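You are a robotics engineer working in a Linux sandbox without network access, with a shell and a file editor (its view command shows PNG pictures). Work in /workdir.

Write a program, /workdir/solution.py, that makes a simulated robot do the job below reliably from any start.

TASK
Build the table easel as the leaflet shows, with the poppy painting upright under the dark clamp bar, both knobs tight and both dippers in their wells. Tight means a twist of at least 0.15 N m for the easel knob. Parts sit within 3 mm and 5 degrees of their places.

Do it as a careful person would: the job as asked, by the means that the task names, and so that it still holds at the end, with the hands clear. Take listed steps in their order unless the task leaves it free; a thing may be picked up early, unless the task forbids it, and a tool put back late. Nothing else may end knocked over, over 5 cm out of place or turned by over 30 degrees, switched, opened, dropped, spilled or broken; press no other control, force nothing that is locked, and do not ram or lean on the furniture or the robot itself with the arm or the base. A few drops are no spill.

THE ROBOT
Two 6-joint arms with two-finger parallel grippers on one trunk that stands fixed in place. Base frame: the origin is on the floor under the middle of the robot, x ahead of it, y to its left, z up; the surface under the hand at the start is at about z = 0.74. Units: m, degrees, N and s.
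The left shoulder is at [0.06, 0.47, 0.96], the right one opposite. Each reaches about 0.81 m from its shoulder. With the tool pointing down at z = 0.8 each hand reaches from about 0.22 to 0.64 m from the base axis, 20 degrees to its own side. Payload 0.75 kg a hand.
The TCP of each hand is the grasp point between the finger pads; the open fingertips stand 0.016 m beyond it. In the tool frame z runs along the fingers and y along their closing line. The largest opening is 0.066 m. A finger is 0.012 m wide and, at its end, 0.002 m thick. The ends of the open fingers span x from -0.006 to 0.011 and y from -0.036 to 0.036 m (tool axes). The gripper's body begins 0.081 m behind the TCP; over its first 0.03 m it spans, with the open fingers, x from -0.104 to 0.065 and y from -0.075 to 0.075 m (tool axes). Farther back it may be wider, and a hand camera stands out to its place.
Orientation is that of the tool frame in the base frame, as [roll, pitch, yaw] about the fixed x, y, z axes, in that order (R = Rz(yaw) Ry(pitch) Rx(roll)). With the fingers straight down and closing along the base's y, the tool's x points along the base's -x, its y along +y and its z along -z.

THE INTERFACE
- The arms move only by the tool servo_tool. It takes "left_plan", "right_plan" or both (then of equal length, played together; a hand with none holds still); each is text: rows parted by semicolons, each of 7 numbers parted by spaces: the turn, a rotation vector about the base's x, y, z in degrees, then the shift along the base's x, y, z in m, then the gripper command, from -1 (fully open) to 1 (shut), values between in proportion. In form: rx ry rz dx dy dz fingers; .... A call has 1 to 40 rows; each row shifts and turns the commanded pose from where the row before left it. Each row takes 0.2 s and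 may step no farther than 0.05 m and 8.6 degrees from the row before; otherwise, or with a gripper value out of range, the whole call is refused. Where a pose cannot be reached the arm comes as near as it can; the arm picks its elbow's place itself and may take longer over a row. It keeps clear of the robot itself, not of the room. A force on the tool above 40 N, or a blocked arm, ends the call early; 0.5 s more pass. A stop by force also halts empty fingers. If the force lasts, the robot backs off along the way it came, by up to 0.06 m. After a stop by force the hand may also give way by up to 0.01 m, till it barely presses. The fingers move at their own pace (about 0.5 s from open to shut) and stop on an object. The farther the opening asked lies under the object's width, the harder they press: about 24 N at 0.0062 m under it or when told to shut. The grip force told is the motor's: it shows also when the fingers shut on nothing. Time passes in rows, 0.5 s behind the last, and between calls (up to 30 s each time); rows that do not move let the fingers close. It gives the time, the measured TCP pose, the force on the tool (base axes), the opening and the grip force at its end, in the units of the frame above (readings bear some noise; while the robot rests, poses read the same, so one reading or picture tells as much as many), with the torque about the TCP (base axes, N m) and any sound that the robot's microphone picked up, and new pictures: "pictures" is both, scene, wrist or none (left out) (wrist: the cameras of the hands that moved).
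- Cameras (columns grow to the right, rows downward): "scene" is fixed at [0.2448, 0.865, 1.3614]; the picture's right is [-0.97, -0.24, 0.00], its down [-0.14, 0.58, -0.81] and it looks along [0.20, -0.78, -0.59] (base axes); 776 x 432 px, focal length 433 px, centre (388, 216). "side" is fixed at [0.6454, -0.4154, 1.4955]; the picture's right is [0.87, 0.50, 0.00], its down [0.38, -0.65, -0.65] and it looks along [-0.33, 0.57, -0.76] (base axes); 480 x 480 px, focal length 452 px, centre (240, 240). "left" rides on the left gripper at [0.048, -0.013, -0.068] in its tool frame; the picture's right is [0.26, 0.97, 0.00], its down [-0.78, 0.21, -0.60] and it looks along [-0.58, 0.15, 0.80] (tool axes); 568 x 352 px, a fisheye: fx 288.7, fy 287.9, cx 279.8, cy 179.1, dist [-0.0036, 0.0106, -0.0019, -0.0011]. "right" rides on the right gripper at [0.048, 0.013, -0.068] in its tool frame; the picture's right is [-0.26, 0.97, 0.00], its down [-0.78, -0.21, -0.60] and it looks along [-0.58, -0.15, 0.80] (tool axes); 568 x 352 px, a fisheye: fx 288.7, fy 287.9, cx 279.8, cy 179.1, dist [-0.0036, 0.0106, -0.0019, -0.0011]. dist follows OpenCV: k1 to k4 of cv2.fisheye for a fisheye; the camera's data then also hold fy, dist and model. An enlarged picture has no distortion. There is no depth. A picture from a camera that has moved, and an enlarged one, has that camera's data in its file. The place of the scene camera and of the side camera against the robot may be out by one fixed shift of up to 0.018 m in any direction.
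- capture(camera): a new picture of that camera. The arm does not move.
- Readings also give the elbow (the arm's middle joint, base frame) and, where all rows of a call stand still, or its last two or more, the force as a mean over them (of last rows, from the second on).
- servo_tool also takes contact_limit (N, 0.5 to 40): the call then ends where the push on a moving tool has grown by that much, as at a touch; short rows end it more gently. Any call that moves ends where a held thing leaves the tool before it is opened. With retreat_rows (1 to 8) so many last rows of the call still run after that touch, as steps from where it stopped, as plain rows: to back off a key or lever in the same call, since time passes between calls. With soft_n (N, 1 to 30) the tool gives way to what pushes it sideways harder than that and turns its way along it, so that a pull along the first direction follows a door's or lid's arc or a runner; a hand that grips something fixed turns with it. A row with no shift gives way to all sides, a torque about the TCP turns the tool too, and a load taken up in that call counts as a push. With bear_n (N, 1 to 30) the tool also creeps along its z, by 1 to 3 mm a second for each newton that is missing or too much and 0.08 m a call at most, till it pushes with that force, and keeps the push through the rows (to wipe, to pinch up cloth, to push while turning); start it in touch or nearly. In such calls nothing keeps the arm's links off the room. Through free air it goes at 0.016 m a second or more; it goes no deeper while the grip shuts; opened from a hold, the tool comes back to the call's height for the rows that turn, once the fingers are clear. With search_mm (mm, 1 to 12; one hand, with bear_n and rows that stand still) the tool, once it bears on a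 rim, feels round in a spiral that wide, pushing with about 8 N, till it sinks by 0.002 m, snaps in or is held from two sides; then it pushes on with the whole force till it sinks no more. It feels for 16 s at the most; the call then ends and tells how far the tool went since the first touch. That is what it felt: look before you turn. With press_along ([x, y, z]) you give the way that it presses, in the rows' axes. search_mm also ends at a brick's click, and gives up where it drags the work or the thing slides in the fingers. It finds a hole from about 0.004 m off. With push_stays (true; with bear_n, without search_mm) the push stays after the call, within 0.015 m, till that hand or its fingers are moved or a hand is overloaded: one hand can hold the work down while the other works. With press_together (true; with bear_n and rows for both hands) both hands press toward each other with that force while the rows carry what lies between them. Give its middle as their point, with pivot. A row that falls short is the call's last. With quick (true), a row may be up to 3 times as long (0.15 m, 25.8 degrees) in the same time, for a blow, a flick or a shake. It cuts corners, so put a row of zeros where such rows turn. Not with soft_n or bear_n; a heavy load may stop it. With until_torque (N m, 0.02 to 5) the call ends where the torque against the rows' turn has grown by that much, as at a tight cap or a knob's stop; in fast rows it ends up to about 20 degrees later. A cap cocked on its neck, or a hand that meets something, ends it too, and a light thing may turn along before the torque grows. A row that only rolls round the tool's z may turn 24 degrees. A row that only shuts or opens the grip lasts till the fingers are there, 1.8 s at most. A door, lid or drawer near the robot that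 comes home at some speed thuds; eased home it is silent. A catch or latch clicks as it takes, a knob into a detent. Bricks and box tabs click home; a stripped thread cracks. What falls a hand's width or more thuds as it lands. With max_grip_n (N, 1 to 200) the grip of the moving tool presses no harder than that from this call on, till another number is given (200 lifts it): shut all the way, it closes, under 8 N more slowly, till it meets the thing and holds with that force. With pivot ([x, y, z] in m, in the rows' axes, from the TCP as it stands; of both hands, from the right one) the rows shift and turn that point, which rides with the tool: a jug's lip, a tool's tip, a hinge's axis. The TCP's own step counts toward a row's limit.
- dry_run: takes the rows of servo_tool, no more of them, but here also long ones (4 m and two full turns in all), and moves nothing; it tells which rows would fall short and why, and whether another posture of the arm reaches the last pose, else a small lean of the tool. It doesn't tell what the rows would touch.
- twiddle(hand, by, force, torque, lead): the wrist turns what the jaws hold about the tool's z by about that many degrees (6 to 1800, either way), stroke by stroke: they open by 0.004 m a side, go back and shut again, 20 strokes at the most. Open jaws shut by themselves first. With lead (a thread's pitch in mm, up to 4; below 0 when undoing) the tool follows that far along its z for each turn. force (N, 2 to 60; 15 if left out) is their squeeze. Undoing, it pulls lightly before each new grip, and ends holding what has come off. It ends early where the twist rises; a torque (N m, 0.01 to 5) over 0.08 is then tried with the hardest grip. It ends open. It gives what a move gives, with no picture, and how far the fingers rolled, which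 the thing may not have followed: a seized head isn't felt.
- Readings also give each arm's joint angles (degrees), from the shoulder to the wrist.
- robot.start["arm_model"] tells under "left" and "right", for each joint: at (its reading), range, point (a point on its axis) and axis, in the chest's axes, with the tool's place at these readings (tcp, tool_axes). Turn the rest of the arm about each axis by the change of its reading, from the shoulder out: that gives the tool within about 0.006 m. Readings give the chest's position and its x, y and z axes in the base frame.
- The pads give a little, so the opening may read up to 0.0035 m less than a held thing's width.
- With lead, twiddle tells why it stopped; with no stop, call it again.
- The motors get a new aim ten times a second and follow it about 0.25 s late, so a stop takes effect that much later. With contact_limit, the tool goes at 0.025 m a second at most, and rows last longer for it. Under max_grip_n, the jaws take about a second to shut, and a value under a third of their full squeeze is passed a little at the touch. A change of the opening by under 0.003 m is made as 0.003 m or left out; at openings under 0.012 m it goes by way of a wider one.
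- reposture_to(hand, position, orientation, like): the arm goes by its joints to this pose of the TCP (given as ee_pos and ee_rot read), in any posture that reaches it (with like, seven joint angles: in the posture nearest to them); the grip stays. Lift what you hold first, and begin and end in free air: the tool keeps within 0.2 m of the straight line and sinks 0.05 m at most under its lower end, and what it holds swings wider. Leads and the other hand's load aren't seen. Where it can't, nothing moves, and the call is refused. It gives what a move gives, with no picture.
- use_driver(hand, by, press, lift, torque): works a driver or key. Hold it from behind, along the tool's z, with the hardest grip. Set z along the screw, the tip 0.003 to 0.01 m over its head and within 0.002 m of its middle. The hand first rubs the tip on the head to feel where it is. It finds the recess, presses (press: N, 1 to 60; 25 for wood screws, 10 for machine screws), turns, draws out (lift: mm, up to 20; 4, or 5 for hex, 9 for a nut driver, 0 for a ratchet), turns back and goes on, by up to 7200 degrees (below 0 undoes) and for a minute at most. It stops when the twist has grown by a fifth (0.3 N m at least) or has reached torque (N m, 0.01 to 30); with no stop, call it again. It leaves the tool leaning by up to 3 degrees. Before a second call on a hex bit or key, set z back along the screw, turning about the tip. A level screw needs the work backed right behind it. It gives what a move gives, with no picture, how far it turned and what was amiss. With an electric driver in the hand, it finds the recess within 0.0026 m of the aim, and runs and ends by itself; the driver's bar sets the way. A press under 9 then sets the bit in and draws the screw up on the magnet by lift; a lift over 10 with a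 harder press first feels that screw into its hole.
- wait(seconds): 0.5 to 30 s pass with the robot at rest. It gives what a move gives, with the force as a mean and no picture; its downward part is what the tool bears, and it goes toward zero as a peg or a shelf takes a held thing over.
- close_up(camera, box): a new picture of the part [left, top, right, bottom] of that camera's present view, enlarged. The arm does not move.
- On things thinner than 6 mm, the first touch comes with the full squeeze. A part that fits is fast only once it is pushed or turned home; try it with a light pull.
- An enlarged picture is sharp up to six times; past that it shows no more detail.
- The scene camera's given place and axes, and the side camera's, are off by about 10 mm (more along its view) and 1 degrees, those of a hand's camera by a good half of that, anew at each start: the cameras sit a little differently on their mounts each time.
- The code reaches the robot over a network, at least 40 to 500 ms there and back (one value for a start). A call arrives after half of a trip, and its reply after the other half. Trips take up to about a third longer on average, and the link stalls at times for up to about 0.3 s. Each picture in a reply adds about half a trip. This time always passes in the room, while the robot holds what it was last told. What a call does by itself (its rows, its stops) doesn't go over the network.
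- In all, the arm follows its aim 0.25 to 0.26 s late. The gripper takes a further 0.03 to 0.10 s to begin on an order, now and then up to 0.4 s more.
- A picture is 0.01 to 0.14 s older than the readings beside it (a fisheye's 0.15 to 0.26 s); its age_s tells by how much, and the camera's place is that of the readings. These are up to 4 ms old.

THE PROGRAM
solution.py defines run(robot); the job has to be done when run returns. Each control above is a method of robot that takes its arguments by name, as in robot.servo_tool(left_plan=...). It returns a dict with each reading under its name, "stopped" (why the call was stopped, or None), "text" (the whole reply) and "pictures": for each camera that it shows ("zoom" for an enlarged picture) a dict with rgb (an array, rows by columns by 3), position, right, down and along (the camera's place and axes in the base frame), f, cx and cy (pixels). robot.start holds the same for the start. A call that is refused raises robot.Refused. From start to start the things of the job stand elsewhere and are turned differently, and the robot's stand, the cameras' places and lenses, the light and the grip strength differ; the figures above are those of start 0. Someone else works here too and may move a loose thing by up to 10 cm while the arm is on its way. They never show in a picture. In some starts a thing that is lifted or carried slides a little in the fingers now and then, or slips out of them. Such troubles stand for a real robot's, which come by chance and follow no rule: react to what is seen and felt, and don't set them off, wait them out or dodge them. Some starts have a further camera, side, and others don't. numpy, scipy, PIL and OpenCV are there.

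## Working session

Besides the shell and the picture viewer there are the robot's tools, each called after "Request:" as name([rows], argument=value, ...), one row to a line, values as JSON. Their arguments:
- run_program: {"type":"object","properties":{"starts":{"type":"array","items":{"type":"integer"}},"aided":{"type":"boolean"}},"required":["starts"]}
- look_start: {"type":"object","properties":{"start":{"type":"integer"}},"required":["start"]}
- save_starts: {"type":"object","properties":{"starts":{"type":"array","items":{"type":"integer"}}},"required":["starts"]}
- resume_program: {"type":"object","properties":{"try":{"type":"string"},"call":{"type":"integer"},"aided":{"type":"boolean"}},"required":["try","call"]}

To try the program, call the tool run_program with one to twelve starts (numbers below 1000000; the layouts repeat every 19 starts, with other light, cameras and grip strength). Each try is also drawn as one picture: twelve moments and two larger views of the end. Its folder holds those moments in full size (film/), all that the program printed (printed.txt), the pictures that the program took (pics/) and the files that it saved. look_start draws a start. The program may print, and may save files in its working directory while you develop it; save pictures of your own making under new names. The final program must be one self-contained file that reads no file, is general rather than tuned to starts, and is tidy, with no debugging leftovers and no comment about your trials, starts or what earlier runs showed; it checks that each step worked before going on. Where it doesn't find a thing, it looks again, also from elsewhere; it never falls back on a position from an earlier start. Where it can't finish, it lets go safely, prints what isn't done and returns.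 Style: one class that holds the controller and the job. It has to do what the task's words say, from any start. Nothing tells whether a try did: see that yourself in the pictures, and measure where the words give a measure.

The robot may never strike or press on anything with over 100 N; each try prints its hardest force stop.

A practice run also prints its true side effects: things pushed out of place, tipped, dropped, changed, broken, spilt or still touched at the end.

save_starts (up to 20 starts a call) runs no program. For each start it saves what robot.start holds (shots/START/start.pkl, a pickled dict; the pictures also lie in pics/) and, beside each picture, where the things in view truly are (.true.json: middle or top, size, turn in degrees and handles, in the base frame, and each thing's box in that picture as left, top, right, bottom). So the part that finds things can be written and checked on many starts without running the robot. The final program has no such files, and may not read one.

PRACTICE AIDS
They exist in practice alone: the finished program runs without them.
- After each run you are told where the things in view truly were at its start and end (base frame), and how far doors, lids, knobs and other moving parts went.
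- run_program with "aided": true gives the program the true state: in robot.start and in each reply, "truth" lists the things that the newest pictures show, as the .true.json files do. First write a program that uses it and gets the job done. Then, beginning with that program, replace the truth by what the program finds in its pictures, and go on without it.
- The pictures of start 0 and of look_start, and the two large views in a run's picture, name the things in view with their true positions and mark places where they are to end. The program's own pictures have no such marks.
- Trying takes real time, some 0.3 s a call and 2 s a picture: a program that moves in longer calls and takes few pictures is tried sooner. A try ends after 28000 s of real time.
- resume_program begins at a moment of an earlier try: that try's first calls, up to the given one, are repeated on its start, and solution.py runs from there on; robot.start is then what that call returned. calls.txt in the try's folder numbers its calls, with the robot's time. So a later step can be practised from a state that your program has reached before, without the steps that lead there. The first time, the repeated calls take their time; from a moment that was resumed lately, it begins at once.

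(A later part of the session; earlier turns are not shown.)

```bash
cd /workdir && cat src/65_planning.py src/67_survey.py
```

```text
    # ------------------------------------------------------------ planning grips

    def scenery(self, but=()):
        """Everything but the arms, their loads and the named things."""
        return self.obstacles([*but, *(name for hand in HANDS for name in self.own_frames(hand))])

    def reach_for(self, hand, tools):
        """How easily the arm makes each run of tool poses (first axis): at most 1, and 0 if it can't."""
        q, margin = self.postures(hand, tools)
        return np.sqrt(np.clip(np.minimum(margin.min(0), 70 - np.abs(np.diff(q, axis=0)).max((0, -1))) / 40, 0, 1))

    def room_for(self, hand, tools, openings, fixed, wanted=True):
        """How freely the open gripper passes through each run of tool poses: at most 1, and 0 if it can't."""
        room, openings = np.zeros(tools.shape[1:-2]), np.minimum(openings, FULL_OPENING)
        for opening in np.unique(openings):
            chosen = np.broadcast_to(wanted & (openings == opening), room.shape).copy()
            room[chosen] = 1
            for run in tools:
                if chosen.any():
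                    gaps = clearance(carried(run[chosen], self.hand_solids(hand, opening)), fixed, 7.)
                    room[chosen] = np.clip((gaps - 1.5) / 5.5, 0, room[chosen])
                    chosen &= room > 0
        return room

    @staticmethod
    def runs(tools, *lifts):
        """The poses that the tool passes as it comes to each of these, and as it moves on by each lift."""
        return np.array([tools @ shift(z=-BACK_OFF), tools @ shift(z=-BACK_OFF / 2), tools, *(shift(*lift) @ tools for lift in lifts)])

    def seat_runs(self, kind, seat, grips):
        part = PARTS[kind]
        return self.runs(seat @ part.twins[:, None] @ grips, *np.outer([.25, .6, 1], (part.entry + HOVER) * seat[:3, 2]))

    @staticmethod
    def merit(reach, room):
        return np.where((reach > 0) & (room > 0), reach + room / 2, -np.inf)

    def rate(self, hand, tools, openings, fixed):
        """The merit of each run of tool poses: at most 1.5, and minus infinity if it can't be made."""
        reach = self.reach_for(hand, tools)
        room = self.room_for(hand, tools, openings, fixed, reach > 0)
        if room.any():
            forearms = self.arm_solids(hand, self.postures(hand, tools[::2, room > 0])[0])[:, :, -1].swapaxes(0, 1)
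            room[room > 0] *= ramp(clearance(forearms, fixed), 10, 30)
        return self.merit(reach, room)

    def rate_taking(self, hand, name, gone=(), place=None):
        """The merit of each skew, twin and grip for taking a thing up. Ways that were tried before count less."""
        kind, place = self.frames[name].kind, self.place(name) if place is None else place
        part, fixed = PARTS[kind], np.r_[self.scenery([name, *gone]), carried(place, MODELS[kind].solids)]
        tools = place @ part.twins[:, None] @ part.poses
        worn = sum(.6 * np.exp(-np.linalg.norm(tails(tools) - tail, axis=-1) / 50) for tail in self.tried[name, hand])
        merits = np.full((len(SKEWS),) + tools.shape[:2], -np.inf)
        for merit, skew in zip(merits, SKEWS):
            able = part.skews >= abs(skew)
            if able.any():
                runs = self.runs(tools[:, able] @ skewed(skew), LIFT * Z)
                merit[:, able] = self.rate(hand, runs, part.widths[able] + GAP + abs(skew) / 3, fixed) - abs(skew) / 40
        return merits - worn

    def strokes(self, hand, name, seat, grips):
        """How far the hand can turn a knob on its stud clockwise, starting from each twin with each grip."""
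        part = PARTS['knob']
        tools = seat @ part.twins[:, None] @ grips
        q = self.postures(hand, tools)[0]
        usable = self.rate(hand, np.array([tools, shift(*THREAD_RISE * seat[:3, 2]) @ tools]), part.widths[0] + GAP, self.scenery([name])) > .9
        linked = usable & np.roll(usable, 1, 0) & (np.abs(q - np.roll(q, 1, 0)).max(-1) < 45)
        return AROUND[1] * np.cumprod([np.roll(linked, k, 0) for k in range(14)], 0).sum(0)

    def plan_strokes(self, name, seat):
        """The hand, the grip and the angles with which a knob is best screwed down."""
        part, plans = PARTS['knob'], []
        for hand in HANDS:
            strokes = self.strokes(hand, name, seat, part.poses)
            middles = (AROUND[:, None] - strokes // 2) // AROUND[1] % len(AROUND)
            entries = self.rate(hand, self.runs(seat @ part.twins[:, None] @ part.poses), part.widths + GAP, self.scenery([name]))
            merit = np.take_along_axis(entries, middles, 0) / 3 - 2 * part.costs - 150 / np.maximum(strokes, 1)
            twin, grip = np.unravel_index(np.argmax(merit), merit.shape)
            plans.append(Record(hand=hand, grip=part.twins[twin] @ part.poses[grip], stroke=strokes[twin, grip], merit=merit[twin, grip],
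                                middle=-((AROUND[twin] - AROUND[middles[twin, grip]]) % 360)))
        best = max(plans, key=lambda plan: plan.merit)
        return best if best.merit > -9 else None

    def rate_seating(self, hand, name, seat, grips, widths):
        """The merit of each twin and grip for bringing a thing down into a seat, given in the world."""
        kind = self.frames[name].kind
        seat = seat @ THREAD_START if kind == 'knob' else seat
        merit = self.rate(hand, self.seat_runs(kind, seat, grips), widths + GAP, self.scenery([name]))
        if kind == 'knob':
            strokes = self.strokes(hand, name, seat, grips)
            return np.where(strokes >= FIRST_STROKE, merit - 40 / np.maximum(strokes, 1), -np.inf)
        return merit

    def rate_grips(self, hand, name, seat):
        part = PARTS[self.frames[name].kind]
        return self.rate_seating(hand, name, seat, part.poses, part.widths).max(0) - part.costs

    def rate_sites(self, sites):
        """The merit of building the rest with the base at each of these poses."""
        built = np.r_[MODELS['base'].solids, FLOOR]
        total, gone = np.zeros(len(sites)), []
        for kind, seats in SEATS.items():
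            part, names, merits = PARTS[kind], self.named(kind, ['table']), []
            takes = [{hand: self.rate_taking(hand, name, gone).max((0, 1)) for hand in HANDS} for name in names]
            bodies = carried(seats, MODELS[kind].solids)
            for k, seat in enumerate(seats):
                tools, puts = self.seat_runs(kind, seat, part.poses), {}
                for hand in HANDS:
                    room = self.room_for(hand, tools, part.widths + GAP, np.concatenate([built, *np.delete(bodies, k, 0)]))
                    reach = np.zeros((len(sites),) + room.shape)
                    reach[:, room > 0] = [self.reach_for(hand, site @ tools[[0, 2, -1]][:, room > 0]) for site in sites]
                    puts[hand] = np.sort(self.merit(reach, room), 1)[:, -6 if kind == 'knob' else -1] - part.costs
                merits.append([np.max([np.maximum(np.minimum(puts[hand], take[hand] + .3), puts[hand] - HANDOVER_COST * (
                    1 if len(part.twins) < 6 and take[OTHER[hand]].max() > -np.inf else 2.5)).max(1) for hand in HANDS], 0) for take in takes])
            merits = np.maximum(merits, -10)
            total += np.maximum(np.trace(merits), np.trace(merits[::-1]))
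            built, gone = np.concatenate([built, *bodies]), gone + names
        return total

    def plan_handover(self, giver, name, grip, width, wanted):
        """Where the giver should hold out a thing and how the other hand should take it, best first.
        Wanted is the merit of each grip for what the taker has to do next."""
        taker, part, body = OTHER[giver], PARTS[self.frames[name].kind], MODELS[self.frames[name].kind].solids
        tools = self.runs(part.twins[:, None] @ part.poses)
        giving = np.concatenate([body, *carried(self.runs(grip), self.hand_solids(giver, min(width + GAP, FULL_OPENING)))])
        room = self.room_for(taker, tools, part.widths + GAP, giving, wanted > -np.inf)
        twins, grips = np.nonzero(room > .6)
        count, fixed = 1500, self.scenery([name])
        tilts = self.random.uniform(0, 45, count) * self.random.integers(0, 2, count)
        places = (shift(*self.random.uniform([230, -260, 850], [540, 260, 1150], (count, 3)).T) @ turn(Z, self.random.uniform(0, 360, count))
                  @ turn(X, tilts) @ turn(Z, self.random.uniform(0, 360, count)) @ shift(*-body.mean((0, 1))))
        usable = np.flatnonzero(self.reach_for(giver, self.runs(places @ grip)) > .6)
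        usable = usable[clearance(np.concatenate([carried(places[usable], giving), self.arm_solids(
            giver, self.postures(giver, places[usable] @ grip)[0])[:, 1:]], 1), fixed) > 25]
        if not len(usable) or not len(grips):
            return
        reach = self.reach_for(taker, places[usable, None] @ tools[::2, None, twins, grips])
        merit = np.where(reach > .6, reach / 2 + wanted[grips] - tilts[usable, None] / 90, -np.inf)
        for _ in range(40):
            m, g = np.unravel_index(np.argmax(merit), merit.shape)
            if merit[m, g] == -np.inf:
                return
            place, run = places[usable[m]], places[usable[m]] @ tools[:, twins[g], grips[g]]
            arms = self.arm_solids(taker, self.postures(taker, run)[0])[:, 1:], self.arm_solids(giver, self.postures(giver, place @ grip)[0])
            hands = carried(run, self.hand_solids(taker, FULL_OPENING)), carried(place, giving)
            if min(clearance(hands[0], np.r_[fixed, arms[1]]).min(), clearance(arms[0], np.r_[fixed, arms[1], hands[1]]).min()) > 20:
                yield Record(name=name, hand=taker, skew=0, grip=tools[2, twins[g], grips[g]], width=part.widths[grips[g]],
                             place=place, merit=merit[m, g])
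                merit[:, g] = -np.inf
            merit[m] = -np.inf

    def plan_passing(self, giver, name, grip, width, puts):
        """The next handover on the way to a grip that can seat the thing: to the other hand, or there and back."""
        taker, part = OTHER[giver], PARTS[self.frames[name].kind]
        plan = next(self.plan_handover(giver, name, grip, width, puts[taker]), None)
        if plan is None and puts[giver].max() > -np.inf:
            outward = np.linalg.norm(tails(part.poses) - tails(grip), axis=1) / 150 - part.costs
            for there in islice(self.plan_handover(giver, name, grip, width, outward), 6):
                back = next(self.plan_handover(taker, name, there.grip, there.width, puts[giver]), None)
                if back:
                    there.merit = back.merit - HANDOVER_COST
                    return there
        return plan

    def plan_standing(self, hand, name, grip, width, tilts, count=400):
        """Free poses in which the hand can leave a thing, and their merits. Best is a board, far from other parts."""
        body, fixed = MODELS[self.frames[name].kind], self.scenery([name])
        stances = tilts[self.random.integers(len(tilts), size=count)] @ shift(*-body.middle)
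        x, y, yaw = self.random.uniform([-1, -1, 0], [1, 1, 360], (count, 3)).T
        stances = shift(z=-carried(stances, body.solids)[..., 2].min((1, 2))) @ turn(Z, yaw) @ stances
        places = np.concatenate([self.place(board) @ shift(100 * x, 135 * y, BOARD_TOP) @ stances for board in BOARDS]
                                + [self.bench() @ shift(150 * x, 135 * y) @ stances])
        places = places[clearance(carried(shift(z=12) @ places, body.solids), fixed) > 9]
        eases = self.rate(hand, self.runs(shift(z=2.5) @ places @ grip, LIFT * Z), width + GAP, fixed)
        places, eases = places[eases > .3], eases[eases > .3]
        parts = np.concatenate([self.solids(other) for other in self.things() if other != name and other not in BOARDS])
        aside = np.abs(apply(inverse(self.bench()), places[:, :3, 3])[:, 0])
        return places, eases + clearance(carried(places, body.solids), parts, 50.) / 50 + ramp(aside, 140, 200) - 2

    def plan_relay(self, giver, name, grip, width, puts):
        """Where to stand a thing so that it can be taken anew with a grip that can seat it."""
        kind = self.frames[name].kind
        part, rests, relays = PARTS[kind], LOOKS[kind].rests[:None if kind == 'knob' else 1], []
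        places, eases = self.plan_standing(giver, name, grip, width, np.concatenate(rests[:, None] @ part.twins))
        if kind == 'painting' or not len(places):
            return None
        eases += places[:, 2, :3] @ rests[0, 2, :3] - 1
        places, eases = places[np.argsort(-eases)[:80]], -np.sort(-eases)[:80]
        tools = self.runs(places[:, None, None] @ part.twins[::len(part.twins) // 12 + 1, None] @ part.poses)[::2]
        hopes = eases + np.max([(self.merit(self.reach_for(hand, tools), 1) + puts[hand]).max((1, 2)) for hand in HANDS], 0)
        for k in np.argsort(-hopes)[:6]:
            again = max((self.rate_taking(hand, name, place=places[k]) + puts[hand]).max() for hand in HANDS)
            relays.append(Record(place=places[k], merit=again + eases[k] - 2))
        best = max(relays, key=lambda relay: relay.merit)
        return best if best.merit > -np.inf else None

    def ways_to_take(self, names, puts):
        """The best way to take one of the things straight to its goal, and some easy ways that are unlike each other."""
        part, ways, unlike = PARTS[self.frames[names[0]].kind], [], []
        for name, hand in product(names, HANDS):
            takes = self.rate_taking(hand, name) + self.random.uniform(0, .1, len(part.costs))
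            for g in np.flatnonzero(takes.max((0, 1)) > -np.inf):
                skew, twin = np.unravel_index(np.argmax(takes[..., g]), takes.shape[:2])
                ways.append(Record(name=name, hand=hand, skew=SKEWS[skew], grip=part.twins[twin] @ part.poses[g], width=part.widths[g],
                                   ease=takes[skew, twin, g] - part.costs[g] / 2, merit=takes[skew, twin, g] + puts[hand][g]))
        best = max(ways, key=lambda way: way.merit, default=None)
        while ways and len(unlike) < 8:
            gaps = [min([200] + [np.linalg.norm(tails(way.grip) - tails(other.grip)) for other in unlike]) for way in ways]
            unlike.append(ways.pop(np.argmax([way.ease + gap / 200 for way, gap in zip(ways, gaps)])))
        return best, unlike

    def plan_detour(self, ways, detour, cost, puts):
        """The best of some ways to take a thing, where its grip has to be changed on the way, or None."""
        plans = [(way, detour(way.hand, way.name, way.grip, way.width, puts)) for way in ways]
        return max((Record(**{**vars(way), 'merit': way.ease + plan.merit - .5 - cost}) for way, plan in plans if plan),
                   key=lambda way: way.merit, default=None)

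    def plan_fetch(self, names, seat):
        """Which of the things to take for a seat, with which hand and how."""
        puts = {hand: self.rate_grips(hand, names[0], seat) for hand in HANDS}
        best, ways = self.ways_to_take(names, puts)
        if best is None or max(merits.max() for merits in puts.values()) == -np.inf:
            return None
        for detour, cost, count in ((self.plan_passing, HANDOVER_COST, 8), (self.plan_relay, RELAY_COST, 4)):
            if best.merit < 3 - 2 * cost:
                best = max(best, self.plan_detour(ways[:count], detour, cost, puts) or best, key=lambda way: way.merit)
        return best if best.merit > -np.inf else None

    # ------------------------------------------------------------ surveying

    def free_hands(self):
        return [hand for hand in HANDS if not self.arms[hand].load]

    def stand_aside(self, hand):
        """Parks an empty hand, wide open, where its arm hides least of the table from the fixed cameras."""
        points = np.transpose(grid(np.arange(280, 700, 40), np.arange(-450, 560, 40), [TABLE_HEIGHT + 20]))
        eyes = [self.place(camera + ' camera') for camera in self.fixed_cameras]
        mounts = np.concatenate([carried(eye, np.array(bulk(-40, 40, -40, 40, -60, 20).solids)) for eye in eyes])

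        def hiding(q):
            solids = self.swept(hand, self.tool_at(hand, q[None]))
            return (sum(hidden(points, eye[:3, 3], solids).mean() for eye in eyes) + (clearance(solids[None], mounts)[0] < 20)
                    + np.abs(q - PARKED).sum() / 3000)

        postures = [np.r_[swing, fold, PARKED[3:]] for swing, fold in product((5, -25, -55), (PARKED[1:3], [-55, 115]))]
        if any(self.park(hand, q) for q in sorted(postures, key=hiding)[:3]):
            self.set_fingers(hand, FULL_OPENING)

    def find_base(self):
        """Finds the base in one view, of a fixed camera or else of a hand. Gives the middles of the areas round it."""
        middle = np.transpose(grid([380, 480, 580], [-100, 50, 200], [TABLE_HEIGHT]))
        for cameras in (self.fixed_cameras, HANDS[:1], HANDS[1:], HANDS[:1]):
            views = []
            for camera in cameras:
                if camera not in HANDS or self.go_look(camera, [middle], distance=(330, 420), pitch=(135, 178), eagerness=0):
                    self.retain(self.snap(camera), views)
            finds = sorted(((self.seek([view], 'base', 'base'), view) for view in views), key=lambda find: -find[0].score)
            for found, view in finds:
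                self.enter('base', 'base', found)
                if found.score > .48 and self.register(view, ['base']):
                    return self.place('base')[:3, 3] + [[-20, aside, 0] for aside in (270, 0, -270)]
                self.lost.add('base')
        require(False, 'the base was not found')

    def overlook(self):
        """The fixed cameras' views of each area, and the things that show in them but fit in none."""
        views, shown, fitting = [], set(), set()
        area = np.transpose(grid([-200, -70, 70, 200], [-170, 0, 170], [0, 60]))
        for camera, middle in product(self.fixed_cameras, self.areas):
            view = self.snap(camera, middle + area)
            if view and not any(all(view.picture[key] == other.picture[key] for key in ('f', 'cx', 'cy')) for other in views):
                self.retain(view, views)
                fitting.update(self.register(view, self.things()))
                shown.update(name for name in self.things() if len(self.outline_in(view, name).uv) > 20)
        return views, shown - fitting

    def look_over(self, hand, views, names):
        """Adds two views of a hand's side of the table and of the named things there. Gives the things that fit in them."""
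        near = [name for name in names if name in SOUGHT[2:] and (self.place(name)[1, 3] > self.areas[1, 1]) == (hand == 'left')]
        groups = [self.edge_points(hand + ' board'), self.edge_points('base')]
        groups += [np.concatenate([self.edge_points(name) for name in near])] * 2 if near else []
        sighted = set()
        for eagerness in (.5, -.3):
            if self.go_look(hand, groups, avoid=LOW_AIR, distance=(260, 380), pitch=(130, 178), eagerness=eagerness):
                self.retain(self.snap(hand), views)
                fitting = self.register(views[-1], self.things())
                if not fitting and self.register(views[-1], [name for name in self.things() if name not in names]):
                    fitting = [name for name in self.things() if (self.align(views[-1], name) or 0) >= FITS]
                sighted.update(fitting)
                if not fitting:
                    views.pop()
        self.park(hand)
        return sighted

    def search(self, views, names):
        """Seeks things in the views, and adds views of the hands till each is also made out from close by."""
        sighted = set()
        for attempt in range(5):
            sighted -= {name for name in names if self.relocate(views, name)}
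            names = [name for name in names if name not in sighted]
            for hand in self.free_hands() if names and attempt < 4 else ():
                sighted |= self.look_over(hand, views, names)
        self.lost.update(name for name in names if name in SOUGHT[2:])

    def bench(self):
        """The frame on the table between the boards: x along their row, y toward the back."""
        left, right = (self.place(board)[:3, 3] for board in BOARDS)
        return shift(*(left + right) / 2) @ turn(Z, heading(right - left))

    def survey(self):
        """Measures the grippers in their own cameras and finds all things. The arms then keep out of the space
        behind and beside the boards, where the leaflet and other people's things are."""
        self.keep_out = np.r_[FURNITURE, LOW_AIR]
        for hand in HANDS:
            for opening in (FULL_OPENING, 40, 20):
                self.set_fingers(hand, opening)
                fingers = [hand + ' finger+', hand + ' finger-']
                view = self.snap(hand, np.concatenate([self.edge_points(name) for name in fingers]))
                for name in fingers:
                    self.align(view, name)
            self.stand_aside(hand)
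        self.areas = self.find_base()
        self.add('mast', 'base', np.eye(4), MAST_PLAY)
        self.search(self.overlook()[0], SOUGHT)
        behind = carried(self.bench() @ shift(0, 180) @ turn(X, -25), np.array(bulk(-600, 600, 0, 50, 0, 290).solids))
        beside = [carried(self.place(board) @ shift(-275 * side), np.array(bulk(-130, 130, 0, 290, 0, 63).solids))
                  for board, side in BOARDS.items()]
        self.keep_out = np.concatenate([FURNITURE, behind, *beside])

    def review(self):
        """Seeks anew whatever is lost or no longer shows where it was."""
        for hand in self.free_hands():
            self.stand_aside(hand)
        self.nudge_easel()
        views, missing = self.overlook()
        seats = {name: self.frames[name].T for name in self.lost if self.frames[name].parent != 'table'}
        self.search(views, [name for name in ('base', *SOUGHT)
                            if name in self.lost or name in missing and self.frames[name].parent == 'table'])
        for name in self.lost & set(seats):
            self.seat_part(name, seats[name])
```

```bash
cd /workdir && cat src/90_job.py dev/logged.py; cat tools/sub.py tools/montage.py
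```

```text
    # ------------------------------------------------------------ the steps

    def tidy(self, name):
        """Stands a small part that lies askew, or where the easel is to be built, upright on a board."""
        part = PARTS[self.frames[name].kind]
        room = self.room_for('left', self.runs(part.poses), part.widths + GAP, FLOOR)
        puts = dict.fromkeys(HANDS, self.merit(1, room) - part.costs)
        require(name not in self.lost, f'the {name} was not found')
        for _ in range(3):
            if self.frames[name].parent == 'table':
                T = inverse(self.bench()) @ self.place(name)
                stray = T[2, 2] < .97 or T[2, 3] < BOARD_TOP / 2 and abs(T[0, 3]) < 150
                plan = stray and self.plan_detour(self.ways_to_take([name], puts)[1], self.plan_relay, 0, puts)
                if not plan:
                    return
                self.pick_up(plan)
            hand = self.frames[name].parent
            relay = self.plan_relay(hand, name, self.relative(hand, name), self.arms[hand].width, puts)
            require(relay, f'there is no place to stand the {name}')
            self.set_down(hand, relay.place)

    def sites(self):
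        """Poses for the base between the boards, as near to the robot as the table allows."""
        front = np.concatenate([self.solids(board) for board in BOARDS])[..., 0].min()
        ahead, aside, yaw = grid([-28, -5, 20, 45, 70], np.arange(-48, 49, 12), np.arange(0, 360, 15))
        sites = shift(0, self.bench()[1, 3] + aside, self.place('table')[2, 3]) @ turn(Z, yaw)
        sites = shift(front + ahead - carried(sites, MODELS['base'].solids)[..., 0].min((1, 2))) @ sites
        return sites[self.vacant(sites)]

    def vacant(self, sites):
        return clearance(carried(sites @ shift(z=12), MODELS['base'].solids), self.scenery(['base'])) > 9

    def order(self):
        """The seats in the leaflet's order. Of a pair, the one farther from the hand that is likely to come is first."""
        for kind, seats in SEATS.items():
            away = (self.place('base') @ seats)[:, :3, 3] - SHOULDER['right' if kind == 'dipper' else 'left'][:3, 3]
            yield from ((kind, seats[index]) for index in np.argsort(-np.linalg.norm(away, axis=1)))

    def rehearse(self, site, to_beat):
        """Plans the whole build with the base at a site, on a copy of the belief and with room to spare, and gives its merit."""
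        real, total = (self.frames, self.covariance, self.keep_out), 0.
        self.frames, self.covariance = {name: Record(**vars(frame)) for name, frame in real[0].items()}, real[1].copy()
        self.keep_out = np.r_[self.keep_out, FURNITURE[:1] + [6, 0, 16]]
        self.add('base', 'table', inverse(self.place('table')) @ site, NUDGED)
        for kind, seat in self.order():
            names = self.named(kind, ['table'])
            plan = self.plan_fetch(names, site @ seat)
            name, total = (plan.name, total + plan.merit - 3) if plan else (names[0], total - 20)
            self.seat_part(name, seat)
            if kind == 'knob':
                strokes = self.plan_strokes(name, site @ seat)
                total += min(strokes.merit + .5, 0) if strokes else -20
            if total < to_beat:
                break
        self.frames, self.covariance, self.keep_out = real
        return total

    def plan_carrying(self, site, start=None):
        """How the base is best taken up to be stood at a site, or None."""
        part, fixed = PARTS['base'], self.scenery(['base'])
        merits = np.array([self.rate_taking(hand, 'base', place=start)[0, 0] - part.costs
                           + self.rate(hand, self.runs(site @ part.poses, LIFT * Z), part.widths + GAP, fixed) for hand in HANDS])
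        k, g = np.unravel_index(np.argmax(merits), merits.shape)
        if merits[k, g] > -np.inf and self.vacant(site[None])[0]:
            return Record(name='base', hand=HANDS[k], skew=0, grip=part.poses[g], width=part.widths[g], merit=merits[k, g])

    def choose_site(self):
        """Where the arms can work on the easel best. More sites are tried while none allows every step."""
        sites, tried = self.sites(), []
        best, chosen = self.rehearse(self.place('base'), -60) + 1, self.place('base')
        for spacing, site in product((20, 5), sites[np.argsort(-self.rate_sites(sites))]):
            wanted = 14 if best > -18 else 600 / spacing
            if len(tried) < wanted and all(np.linalg.norm(step_between(site, other)) > spacing for other in tried):
                carrying = self.plan_carrying(site)
                if carrying:
                    tried.append(site)
                    merit = self.rehearse(site, best) + (carrying.merit - 3) / 3
                    best, chosen = (merit, site) if merit > best else (best, chosen)
        return chosen

    def next_stop(self):
        """The site or, where the arm would have to stretch, a place on the way from which the grip can be changed."""
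        best, chosen = self.plan_carrying(self.site).merit + .4, self.site
        for stop in self.random.permutation(self.sites())[:80 * (best < 2.4)]:
            legs = self.plan_carrying(stop), self.plan_carrying(self.site, stop)
            merit = min(leg.merit if leg else 0 for leg in legs)
            best, chosen = (merit, stop) if merit > best else (best, chosen)
        return chosen

    def place_base(self):
        """Stands the base at the best site."""
        def arrived():
            return np.all(np.abs(untwist(inverse(self.site) @ self.place('base'))) < [4, 4, 5, 15, 15, 8])

        require(not self.lost, f'not found: {", ".join(self.lost)}')
        if not self.named('base', HANDS):
            if self.site is None or not arrived() and not self.plan_carrying(self.site):
                self.site = self.choose_site()
            if arrived():
                return
            self.stop = self.next_stop()
            self.pick_up(self.plan_carrying(self.stop))
        self.set_down(self.frames['base'].parent, self.stop)
        if self.stop is not self.site:
            self.place_base()
        require(arrived(), 'the base does not stand at its site')

    def fit(self, kind, seat):
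        """Puts a part into one of its seats, going on from wherever an earlier attempt has left it."""
        name = next((name for name in self.named(kind, ['base', 'mast']) if np.linalg.norm(self.error_at(name, seat)[3:5]) < 30), None)
        if name is None:
            hand, name = self.bring(kind, seat)
            self.insert(hand, name, seat)
        if kind == 'knob':
            self.tighten(name, seat)
        if not self.check_seated(name, seat):
            if kind != 'knob':
                self.refit(name, seat)
            require(False, f'the {name} did not sit right')

    def clear(self, hand):
        """Lays down whatever the hand still holds, as flat as the grip allows, and parks the hand."""
        arm = self.arms[hand]
        if arm.load:
            lying = turn(X, 90) if arm.load == 'painting' else LOOKS[self.frames[arm.load].kind].rests[0]
            for slant in (0, 15, 30, 45, 60):
                tilts = turn(X, slant) @ turn(Z, AROUND) @ lying
                places, eases = self.plan_standing(hand, arm.load, self.relative(hand, arm.load), arm.width, tilts, 2000)
                if len(places):
                    break
            require(len(places), f'there is no free place for the {arm.load}')
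            self.set_down(hand, places[np.argmax(eases)])
        require(self.park(hand), f'the {hand} arm found no clear way back')

    def persist(self, step, *arguments, attempts=8):
        """Tries a step till it works, and looks the table over after each setback."""
        for attempt in range(attempts):
            try:
                if attempt and step not in (self.survey, self.clear):
                    self.review()
                step(*arguments)
                return True
            except (RuntimeError, self.robot.Refused) as setback:
                print('Setback:', setback)
        return False

    def steps(self):
        yield 'finding the parts', self.survey, ()
        for name in SOUGHT[-4:]:
            yield f'clearing the {name} away', self.tidy, (name,)
        yield 'standing the base', self.place_base, ()
        for kind, seat in list(self.order()):
            yield f'fitting the {kind}', self.fit, (kind, seat)

    def build(self):
        undone = next((what for what, step, arguments in self.steps() if not self.persist(step, *arguments)), None)
        for hand in HANDS:
            self.persist(self.clear, hand, attempts=3)
        print(f'Not done: {undone}, and the steps after it.' if undone else 'The easel is built.')


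def run(robot):
    EaselBuilder(robot).build()
from aid import *
import traceback
class Logged(Debug):
    def say(s,*a): print('[%d]'%s.robot.n,*a,flush=True)
    record=None
    def view(s,camera,picture):
        if s.record is not None: s.record.append((camera,picture,{k:v for k,v in s.reply.items() if k not in('pictures','truth')}))
        return super().view(camera,picture)
    def survey(s):
        s.record=[]; super().survey()
        pickle.dump(dict(start=s.robot.start,views=s.record),open('views.pk','wb')); s.record=None
        s.say('things',' | '.join('%s %.0f %.0f %.0f %.0f'%(n,*apply(s.place(n),MODELS[s.frames[n].kind].middle),heading(s.place(n)[:3,2 if 'post' in n else 0])) for n in s.things()),'LOST',s.lost)
    def seek(s,views,name,kind):
        f=super().seek(views,name,kind); s.found=f; return f
    def relocate(s,views,name):
        r=super().relocate(views,name); f=s.found
        if r: s.say('   found',name,'%.2f'%f.score,'askew'*f.askew,np.round(apply(f.T,MODELS[s.frames[name].kind].middle)),'up',np.round(f.T[2,:3],2),'yaw %.0f'%heading(f.T[:3,2 if 'post' in name else 0]),len(views))
        return r
    def register(s,view,names):
        r=super().register(view,names)
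        if not r: s.say('   unregistered',view.camera,view.n)
        return r
    def search(s,views,names):
        s.say('search',names if len(names)<12 else 'all'); super().search(views,names); s.say('searched; lost',s.lost)
    def choose_site(s):
        s.rehearsing=True; s.merits=[]; t=time.process_time(); r=super().choose_site(); s.rehearsing=False
        s.say('site',r[:2,3].round(),'%.0f'%heading(r[:3,0]),np.round(s.merits,1).tolist(),'cpu %.0f'%(time.process_time()-t)); return r
    rehearsing=False
    def rehearse(s,site,to_beat):
        r=super().rehearse(site,to_beat); s.merits.append(r); return r
    def pick_up(s,plan):
        s.say('pick',plan.name,plan.hand,'skew',plan.skew,'merit %.2f'%plan.merit,plan.grip[:3,3].round(),plan.grip[:3,2])
        return super().pick_up(plan)
    def close_on(s,plan,*f,**k):
        off=untwist(s.relative(plan.name,plan.hand)@plan.grip); super().close_on(plan,*f,**k); s.grip=plan.grip; a=s.arms[plan.hand]; s.say('  closed',off.round(1),untwist(s.relative(plan.name,plan.hand)@plan.grip).round(1),'%.1f'%a.opening,'marks',a.marks and len(a.marks.uv))
    def relabel(s,name,twin):
        super().relabel(name,twin); s.grip=inverse(twin)@s.grip
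    def check_load(s,hand,*a):
        s.how=''; super().check_load(hand,*a); n=s.arms[hand].load; s.say('  load',s.how or 'kept',untwist(s.relative(n,hand)@s.grip).round(1),'blur %.1f'%s.blur(n,hand),'%.1f'%s.arms[hand].opening)
    how=''
    def track_load(s,hand,*a):
        n=s.arms[hand].load; T=s.frames[n].T; r=super().track_load(hand,*a); s.how+='lost' if not r else '' if s.frames[n].T is T else 'MOVED'; return r
    def measure_load(s,hand,view): s.how+='meas'; super().measure_load(hand,view)
    def come_down(s,hand,name,seat):
        n=s.robot.n; super().come_down(hand,name,seat); s.say('      came',s.robot.n-n,s.error_at(name,seat@shift(z=PARTS[s.frames[name].kind].entry+3.5)).round(1))
    def on_stud(s,hand,name,seat):
        e=s.error_at(name,seat).round(1); r=super().on_stud(hand,name,seat); s.say('  on stud',r,e,s.error_at(name,seat).round(1)); return r
    def glide(s,hand,goal,*a,**k):
        n=s.robot.n; r=super().glide(hand,goal,*a,**k)
        if n==s.robot.n: s.say('      glide refused',hand,step_between(s.place(hand),goal))
        return r
    def settle(s,hand,name,goal,*a,**k):
        n=s.robot.n; r=super().settle(hand,name,goal,*a,**k); A=s.arms[hand]; d=np.linalg.norm((links(hand,A.read+A.made_good)[3]-links(hand,A.read)[3])[:3,3])
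        if d>5 or not r: s.say('      settle',name,r,s.robot.n-n,'made good %.1f'%d,untwist(inverse(goal)@s.place(name)).round(1))
        return r
    def send(s,hand,aims,touching=False,gone=np.zeros(6)):
        A=s.arms[hand]; before=np.r_[A.aim,A.read]; r=super().send(hand,aims,touching,gone)
        with open('sends.txt','a') as f: print(s.robot.n,HANDS.index(hand),int(touching),int(r),int(bool(A.load)),len(aims),*np.round(np.r_[before,aims[-1],A.read,gone],2),file=f)
        return r
    def next_stop(s):
        r=super().next_stop()
        if r is not s.site: s.say('stopover',r[:2,3].round())
        return r
    def travel(s,hand,goal):
        r=super().travel(hand,goal)
        if not r: s.say('      no travel',hand,s.joints(hand).round(),goal.round(),s.room(hand,np.array([s.joints(hand),goal])).round())
        return r
    def trace(s,name,felt,free):
        if len(felt)>1 or not felt or len(free)<4: s.say('   stroke',s.turned[name],np.round(felt,2).tolist(),'%.2f'%np.median(free),[round(a.opening,1) for a in s.arms.values()])
    def plan_strokes(s,name,seat):
        p=super().plan_strokes(name,seat)
        if not s.rehearsing and p: s.say('  strokes',p.hand,p.stroke,'lean %.0f'%np.degrees(np.arccos(-p.grip[2,2])),'%.2f'%p.merit,s.turned[name])
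        return p
    def hand_over(s,giver,plan): s.say('handover',giver,plan.grip[:3,3].round(),plan.grip[:3,2]); return super().hand_over(giver,plan)
    def set_down(s,hand,place): s.say('set down',place[:3,3].round(),'%.0f'%heading(place[:3,0])); return super().set_down(hand,place)
    def refit(s,name,seat): s.say('refit',name); return super().refit(name,seat)
    def inspect(s,hand,name,*a,**k):
        r=super().inspect(hand,name,*a,**k); s.say('  inspect',r,sd(s.doubt(name,HOSTS[s.frames[name].kind]))); return r
    def slide(s,hand,name,seat,height,*a):
        super().slide(hand,name,seat,height,*a); s.say('      slid %.0f'%height,s.error_at(name,seat@shift(z=height)).round(1),s.reply[hand+'_force'])
    def lower(s,hand,name,seat):
        try: return super().lower(hand,name,seat)
        finally: s.say('  lowered',s.error_at(name,seat).round(1),s.reply[hand+'_force'])
    def check_seated(s,name,seat):
        r=super().check_seated(name,seat); s.say('  seated',r,untwist(inverse(seat)@s.frames[name].T).round(1)); return r
    def go(s,first=0,last=99):
        out=sys.stdout; sys.stdout=open('log.txt','w',buffering=1)
        try:
            for i,(what,step,args) in enumerate(s.steps()):
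                if first<=i<=last:
                    s.say('STEP',i,what); ok=s.persist(step,*args,attempts=s.attempts); s.checkpoint('s%d'%i)
                    if not ok: print('NOT DONE',what); break
            else: print('ALL DONE')
            for h in HANDS: s.persist(s.clear,h,attempts=2)
        except Exception: traceback.print_exc(file=sys.stdout)
        s.flush()
        sys.stdout.close(); sys.stdout=out
        print(' | '.join(l.strip()[9*l.startswith('Setback'):][:70] for l in open('log.txt') if 'DONE' in l or 'etback' in l or 'Error' in l))
    attempts=4
def sub(f,a,b,n=1):
    f='/workdir/src/'+f if not f.startswith('/') else f
    s=open(f).read(); assert s.count(a)>=1,(f,a); assert n==0 or s.count(a)==n,(f,a,s.count(a)); open(f,'w').write(s.replace(a,b))
import sys, cv2, numpy as np
def montage(files, out, cols=3, scale=1.0, labels=None):
    ims=[cv2.imread(f) if isinstance(f,str) else f for f in files]
    ims=[cv2.resize(i,None,fx=scale,fy=scale,interpolation=cv2.INTER_AREA if scale<1 else cv2.INTER_CUBIC) for i in ims]
    h=max(i.shape[0] for i in ims); w=max(i.shape[1] for i in ims)
    rows=(len(ims)+cols-1)//cols
    M=np.zeros((rows*h,cols*w,3),np.uint8)
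    for k,i in enumerate(ims):
        r,c=divmod(k,cols)
        M[r*h:r*h+i.shape[0],c*w:c*w+i.shape[1]]=i
        t=labels[k] if labels else (files[k].split('/')[-1][:-4] if isinstance(files[k],str) else str(k))
        cv2.putText(M,t,(c*w+4,r*h+14),cv2.FONT_HERSHEY_SIMPLEX,0.45,(0,255,255),1)
    cv2.imwrite(out,M)
if __name__=='__main__':
    montage(sys.argv[4:],sys.argv[1],int(sys.argv[2]),float(sys.argv[3]))
```

```bash
cd /workdir && cat runs/044_start65/log.txt | cut -c1-220 | head -80; ls runs/044_start65 | head -100 | tr '\n' ' '
```

```text
calls.txt ck_s0.pk ck_s1.pk ck_s2.pk ck_s3.pk ck_s4.pk film film.png pics printed.txt sends.txt solution.py v0003_left.jpg v0006_left.jpg v0009_left.jpg v0014_right.jpg v0017_right.jpg v0020_right.jpg v0024_scene.jpg v0026_side.jpg v0028_scene.jpg v0030_scene.jpg v0032_scene.jpg v0034_side.jpg v0036_side.jpg v0038_side.jpg v0041_left.jpg v0044_left.jpg v0048_right.jpg v0051_right.jpg v0056_left.jpg v0058_scene.jpg v0066_scene.jpg v0068_scene.jpg v0070_scene.jpg v0072_side.jpg v0074_side.jpg v0076_side.jpg v0079_left.jpg v0082_left.jpg v0086_right.jpg v0089_right.jpg v0094_left.jpg v0098_left.jpg v0106_scene.jpg v0108_scene.jpg v0110_scene.jpg v0112_side.jpg v0114_side.jpg v0116_side.jpg v0120_left.jpg v0126_left.jpg v0135_scene.jpg v0137_scene.jpg v0139_scene.jpg v0141_side.jpg v0143_side.jpg v0145_side.jpg v0148_left.jpg v0151_left.jpg v0155_right.jpg v0158_right.jpg v0163_left.jpg v0167_left.jpg views.pk cat: runs/044_start65/log.txt: No such file or directory
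```

```bash
cd /workdir && cat dev/aid.py; cat src/10_geometry.py | sed -n 1,170p
```

```text
import pickle,sys,time,os,glob
os.environ.setdefault('OMP_NUM_THREADS','1'); os.environ.setdefault('OPENBLAS_NUM_THREADS','1')
from easel import *
np.set_printoptions(suppress=True,precision=2,linewidth=200)
cv2.setNumThreads(1)
def load(f): return pickle.load(open(f,'rb'))
def truth_poses(truth):
    out={};n={}
    for t in truth:
        m=t['name']
        if 'centre' not in t or 'size' not in t: continue
        c=np.array(t['centre'])*1000; fl=lambda z,*o: shift(c[0],c[1],z)@turn(Z,t.get('yaw',0))@shift(*o)
        if 'base' in m: k,T='base',fl(740)
        elif 'board' in m: k,T=('right board' if t['size'][2]>.03 else 'left board'),fl(740)
        elif 'post' in m: k,T='post',fl(c[2])@turn(X,-90)@shift(z=-130)
        elif 'head' in m: k,T='head rail',fl(c[2]-7)
        elif 'ledge' in m: k,T='ledge',fl(c[2]-11,0,7,0)
        elif 'clamp' in m: k,T='clamp bar',fl(c[2])@turn(X,-t['tilt'])@shift(0,4,-6.3)
        elif 'knob' in m: k,T='knob',fl(c[2]-9)
        elif 'dipper' in m: k,T='dipper',fl(c[2]-20)
        elif 'poppy' in m: k,T='painting',fl(c[2]-75)
        else: continue
        n[k]=n.get(k,0)+1
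        out[k+(' %d'%n[k] if k in('post','knob','dipper') else '')]=(k,T)
    return out
def seed_truth(b,truth,noise=0):
    for name,(k,T) in truth_poses(truth).items():
        d=spread([0,0,2],[5,5,0]) if 'board' in k or k=='base' else spread([2,1,1],[4,.3,4],(0,0,130)) [[1,0,2,3,4,5]][:,[1,0,2,3,4,5]]*0+spread([.2,1.5,.3],[4,.3,4],(0,0,130)) if k=='post' else spread([6 if k=='clamp bar' else .5,.3,2],[4,4,.4+2*(k=='clamp bar')])
        if noise: T=T@twist(b.random.multivariate_normal(np.zeros(6),d)*noise)
        b.add(name,'table',inverse(b.place('table'))@T,d,k)
def draw(b,v,names,scale=1.):
    im=cv2.resize(cv2.cvtColor(v.picture['rgb'],cv2.COLOR_RGB2BGR),None,fx=scale,fy=scale,interpolation=cv2.INTER_CUBIC)
    for n in names:
        l=b.outline_in(v,n)
        if not len(l.uv): continue
        off,st=edges_across(v.tones,l,4); hit=(st*np.exp(-.5*(off/np.maximum(.25*l.scale,.8)[:,None])**2)).max(1)>.2
        for u,h in zip(l.uv,hit): cv2.circle(im,tuple(int(x) for x in (u*scale-.5)*16),20,(0,220,0) if h else (0,0,255),-1,cv2.LINE_AA,4)
    return im
sys.path.insert(0,'/workdir/tools')
from montage import montage
COL=[(255,0,0),(0,160,0),(0,0,255),(200,0,200),(0,160,200),(0,0,0)]
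def plot(series,xl,yl,w=250,h=220,title='',gx=1,gy=.5,lines=False):
    im=np.full((h,w,3),255,np.uint8); f=lambda x,y:(int((x-xl[0])/(xl[1]-xl[0])*w),int(h-(y-yl[0])/(yl[1]-yl[0])*h))
    for x in np.arange(np.ceil(xl[0]/gx),xl[1]/gx)*gx: cv2.line(im,f(x,yl[0]),f(x,yl[1]),(220,)*3 if x else (150,)*3)
    for y in np.arange(np.ceil(yl[0]/gy),yl[1]/gy)*gy: cv2.line(im,f(xl[0],y),f(xl[1],y),(220,)*3 if y else (150,)*3)
    for k,(xs,ys) in enumerate(series):
        p=[f(x,y) for x,y in zip(xs,ys)]
        for a in p: cv2.circle(im,a,2,COL[k%6],-1)
        if lines and p: cv2.polylines(im,[np.array(p)],False,COL[k%6])
    cv2.putText(im,title,(3,12),0,.4,(0,0,0)); cv2.rectangle(im,(0,0),(w-1,h-1),(0,0,0)); return im
class Counter:
    def __init__(s,robot,n=0): s.r=robot; s.n=n; s.start=robot.start; s.Refused=robot.Refused
    def __getattr__(s,k):
        f=getattr(s.r,k)
        def g(**kw):
            r=f(**kw); s.n+=1
            odd=[l for l in r['text'].split('\n') if (':' not in l[:22] and 'joints allow' not in l and 'hardest press' not in l or 'as far as' in l or 'sound' in l or 'hear' in l) and k in('servo_tool','wait')]
            if r.get('stopped') or 'as far as' in r['text'] or 'leant' in r['text'] or any(w in r['text'] for w in('thud','crack','click','sound')): print('  !! call',s.n,k,r.get('stopped'),[l for l in odd if l!=r.get('stopped')])
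            return r
        return g
class Debug(EaselBuilder):
    keep=True
    def __init__(s,robot,ckpt=None):
        if ckpt:
            s.__dict__.update(load(ckpt)); s.robot=Counter(robot,s.calls); s.note(robot.start)
            for a in s.arms.values(): a.marks=getattr(a,'marks',None); a.skewed=getattr(a,'skewed',None); a.made_good=np.zeros(6)
        else: super().__init__(Counter(robot))
        s.cur=None
    def checkpoint(s,tag):
        s.flush(); s.calls=s.robot.n; d={k:v for k,v in s.__dict__.items() if k not in('robot','reply','cur','record')}
        pickle.dump(d,open(f'ck_{tag}.pk','wb')); print(f'== {tag} call {s.calls} t={s.reply["time_s"]:.0f} cpu={time.process_time():.0f}')
    def flush(s):
        if s.cur and s.keep:
            v,im,tags=s.cur
            for i,t in enumerate(tags): cv2.putText(im,t,(3,26+12*i),0,.4,(0,0,255))
            cv2.imwrite('v%04d_%s.jpg'%(v.n,v.camera),im)
        s.cur=None
    def view(s,camera,picture):
        s.flush(); v=super().view(camera,picture); v.n=s.robot.n; s.cur=(v,cv2.cvtColor(picture['rgb'],cv2.COLOR_RGB2BGR),[]); return v
    def align(s,v,name,*a,**k):
        r=super().align(v,name,*a,**k)
        if s.cur and s.cur[0] is v and r is not None and s.keep:
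            s.cur[2].append('%s %.2f'%(name,r)); l=s.outline_in(v,name)
            for u in l.uv: cv2.circle(s.cur[1],tuple(int(x) for x in (u-.5)*16),16,(0,220,0) if r>=.6 else (0,0,255),-1,cv2.LINE_AA,4)
        return r
    def truth(s,*words):
        r=s.robot.capture(camera='scene')
        for t in r.get('truth',[]):
            if any(w in t['name'] for w in words): print('   truth',{k:v for k,v in t.items() if k!='size'})
def sd(C): return np.sqrt(np.diag(C))
def offline(ck):
    b=Debug.__new__(Debug); b.__dict__.update(load(ck)); b.cur=None; b.keep=False; return b
"""Builds the table easel: posts, ledge, painting, clamp bar, head rail, knobs and dippers.

Lengths are in millimetres and angles in degrees; a pose is a 4 x 4 matrix. A Kalman filter holds
the poses of the parts and the errors of the arms and cameras. It is fed by laying the edges of the
parts' models on those in the pictures. Grips and paths are planned against the same models.
"""
from collections import defaultdict
from itertools import islice, product
from types import SimpleNamespace as Record

import cv2
import numpy as np
from scipy.ndimage import gaussian_filter1d
from scipy.spatial.transform import Rotation

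DEG = np.pi / 180
X, Y, Z = np.eye(3)


# ---------------------------------------------------------------- poses

def unit(v):
    return v / (np.linalg.norm(v, axis=-1, keepdims=True) + 1e-12)


def pose(rotation, place):
    T = np.zeros(np.broadcast_shapes(np.shape(rotation)[:-2], np.shape(place)[:-1]) + (4, 4))
    T[..., :3, :3], T[..., :3, 3], T[..., 3, 3] = rotation, place, 1
    return T


def shift(x=0., y=0., z=0.):
    return pose(np.eye(3), np.stack(np.broadcast_arrays(x, y, z), -1))


def turn(axis, degrees):
    angle = np.asarray(degrees)[..., None, None] * DEG
    K = np.cross(np.eye(3), axis)
    return pose(np.eye(3) + np.sin(angle) * K + (1 - np.cos(angle)) * (K @ K), np.zeros(3))


def turned(rotation_vectors):
    return pose(Rotation.from_rotvec(rotation_vectors, degrees=True).as_matrix(), np.zeros(3))


def inverse(T):
    back = np.swapaxes(T[..., :3, :3], -1, -2)
    return pose(back, -(back @ T[..., :3, 3:])[..., 0])


def apply(T, points):
    return np.asarray(points) @ np.swapaxes(T[..., :3, :3], -1, -2) + (T[..., None, :3, 3] if T.ndim > 2 else T[:3, 3])


def twist(change):
    """The pose for a rotation vector (degrees) and a shift."""
    return pose(cv2.Rodrigues(np.asarray(change[:3], float) * DEG)[0], change[3:])


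def untwist(T):
    return np.r_[Rotation.from_matrix(T[:3, :3]).as_rotvec(degrees=True), T[:3, 3]]


def step_between(A, B):
    """The turn and the shift, in base axes, that lead from pose A to pose B."""
    return untwist(pose(B[:3, :3] @ A[:3, :3].T, B[:3, 3] - A[:3, 3]))


def blend(A, B, share):
    step = step_between(A, B) * share
    return pose(twist(step)[:3, :3] @ A[:3, :3], A[:3, 3] + step[3:])


def adjoint(T):
    """Takes a small twist from the frame T into the frame that T is given in."""
    R = T[:3, :3]
    return np.block([[R, np.zeros((3, 3))], [np.cross(np.eye(3), T[:3, 3]) @ R * DEG, R]])


def spread(turning=0., shifting=0., pivot=(0, 0, 0)):
    """The covariance of a pose that may be off by so much about and along its axes."""
    A = adjoint(shift(*pivot))
    return A @ np.diag(np.r_[np.broadcast_to(turning, 3), np.broadcast_to(shifting, 3)] ** 2.) @ A.T


def heading(direction):
    return np.arctan2(direction[..., 1], direction[..., 0]) / DEG


def wrap(degrees):
    return (degrees + 180) % 360 - 180


def grid(*axes):
    return [a.ravel() for a in np.meshgrid(*axes, indexing='ij')]


# ---------------------------------------------------------------- arms

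HANDS = ('left', 'right')
OTHER = {'left': 'right', 'right': 'left'}
SENSE = {'left': np.array([-1, 1, 1, -1, 1, -1]), 'right': np.ones(6)}
SHOULDER = {'left': shift(60, 470, 960), 'right': shift(60, -470, 960)}
ELBOW_OFFSET, UPPER_ARM, FOREARM, HAND_LENGTH = 60., 300., 300., 199.7
JOINT_LOW = np.array([-90, -70, 20, -171, 12, -171])
JOINT_HIGH = np.array([90, 66, 150, 171, 122, 171])
PARKED = np.array([5., -25, 95, 0, 90, 0])
FULL_OPENING = 66.


def links(hand, q):
    """The poses, from the shoulder, of the upper arm, the forearm, the wrist and the tool."""
    q = np.moveaxis(q * SENSE[hand], -1, 0)
    upper = turn(Z, q[0]) @ turn(Y, q[1])
    fore = upper @ shift(ELBOW_OFFSET, 0, UPPER_ARM) @ turn(Y, q[2])
    wrist = fore @ shift(z=FOREARM) @ turn(Z, q[3]) @ turn(Y, q[4])
    return upper, fore, wrist, wrist @ turn(Z, q[5]) @ shift(z=HAND_LENGTH)


def joint_twists(hand, q):
    """Columns: the twist, in the shoulder's frame, for one degree of each joint."""
    upper, fore, wrist, _ = links(hand, q)
    axes = np.array([Z, upper[:3, 1], fore[:3, 1], fore[:3, 2], wrist[:3, 1], wrist[:3, 2]]) * SENSE[hand][:, None]
    points = np.array([link[:3, 3] for link in (upper, upper, fore, wrist, wrist, wrist)])
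    return np.c_[axes, np.cross(points, axes) * DEG].T


def solve_arm(hand, T):
    """The joint angles for tool poses given from the shoulder, and how far the arm stays from being stretched."""
    wrist = T[..., :3, 3] - HAND_LENGTH * T[..., :3, 2]
    upper, distance = np.hypot(ELBOW_OFFSET, UPPER_ARM), np.linalg.norm(wrist, axis=-1)
    bend = np.arccos(np.clip((distance ** 2 - upper ** 2 - FOREARM ** 2) / (2 * upper * FOREARM), -1, 1))
    pitch = np.arccos(wrist[..., 2] / distance) - np.arctan2(FOREARM * np.sin(bend), upper + FOREARM * np.cos(bend))
    crook = np.arctan2(ELBOW_OFFSET, UPPER_ARM)
    W = turn(Y, -(pitch + bend) / DEG) @ turn(Z, -heading(wrist)) @ T
    q = np.stack([heading(wrist) * DEG, pitch - crook, bend + crook, np.arctan2(W[..., 1, 2], W[..., 0, 2]),
                  np.arccos(np.clip(W[..., 2, 2], -1, 1)), np.arctan2(W[..., 2, 1], -W[..., 2, 0])], -1)
    return q / DEG * SENSE[hand], upper + FOREARM - distance


def joint_room(q):
    """Degrees left before a joint meets its limit, the wrist straightens or the gripper meets the forearm."""
    folded = JOINT_HIGH[4] + 30 * np.minimum(np.cos(q[..., 5] * DEG), 0) - q[..., 4]
    return np.minimum(np.minimum(q - JOINT_LOW, JOINT_HIGH - q).min(-1), folded)


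def dead_band(hand, q):
    """How far the aim of each joint must lie from it before friction lets it move back, and forth."""
    reach = np.hypot(*links(hand, q)[2][:2, 3])
    return -np.array([.15, .7 + .0026 * reach, .7, .12, .35, .1]), np.array([.15, 0, .1, .12, .1, .1])


def read_pose(reply, hand):
    rotation = Rotation.from_euler('xyz', reply[hand + '_ee_rot'], degrees=True).as_matrix()
    return pose(rotation, np.multiply(reply[hand + '_ee_pos'], 1000))


def read_joints(reply, hand):
    """The joint angles of a reply, refined by its tool pose."""
    q = np.delete(np.array(reply[hand + '_joint angles'], float), 2)
    tool = links(hand, q)[3]
    weight = np.array([1, 1, 1, .5, .5, .5])
    J = adjoint(inverse(tool)) @ joint_twists(hand, q) * weight[:, None]
    miss = untwist(inverse(SHOULDER[hand] @ tool) @ read_pose(reply, hand)) * weight
    return q + np.linalg.solve(J.T @ J + np.eye(6), J.T @ miss)
```

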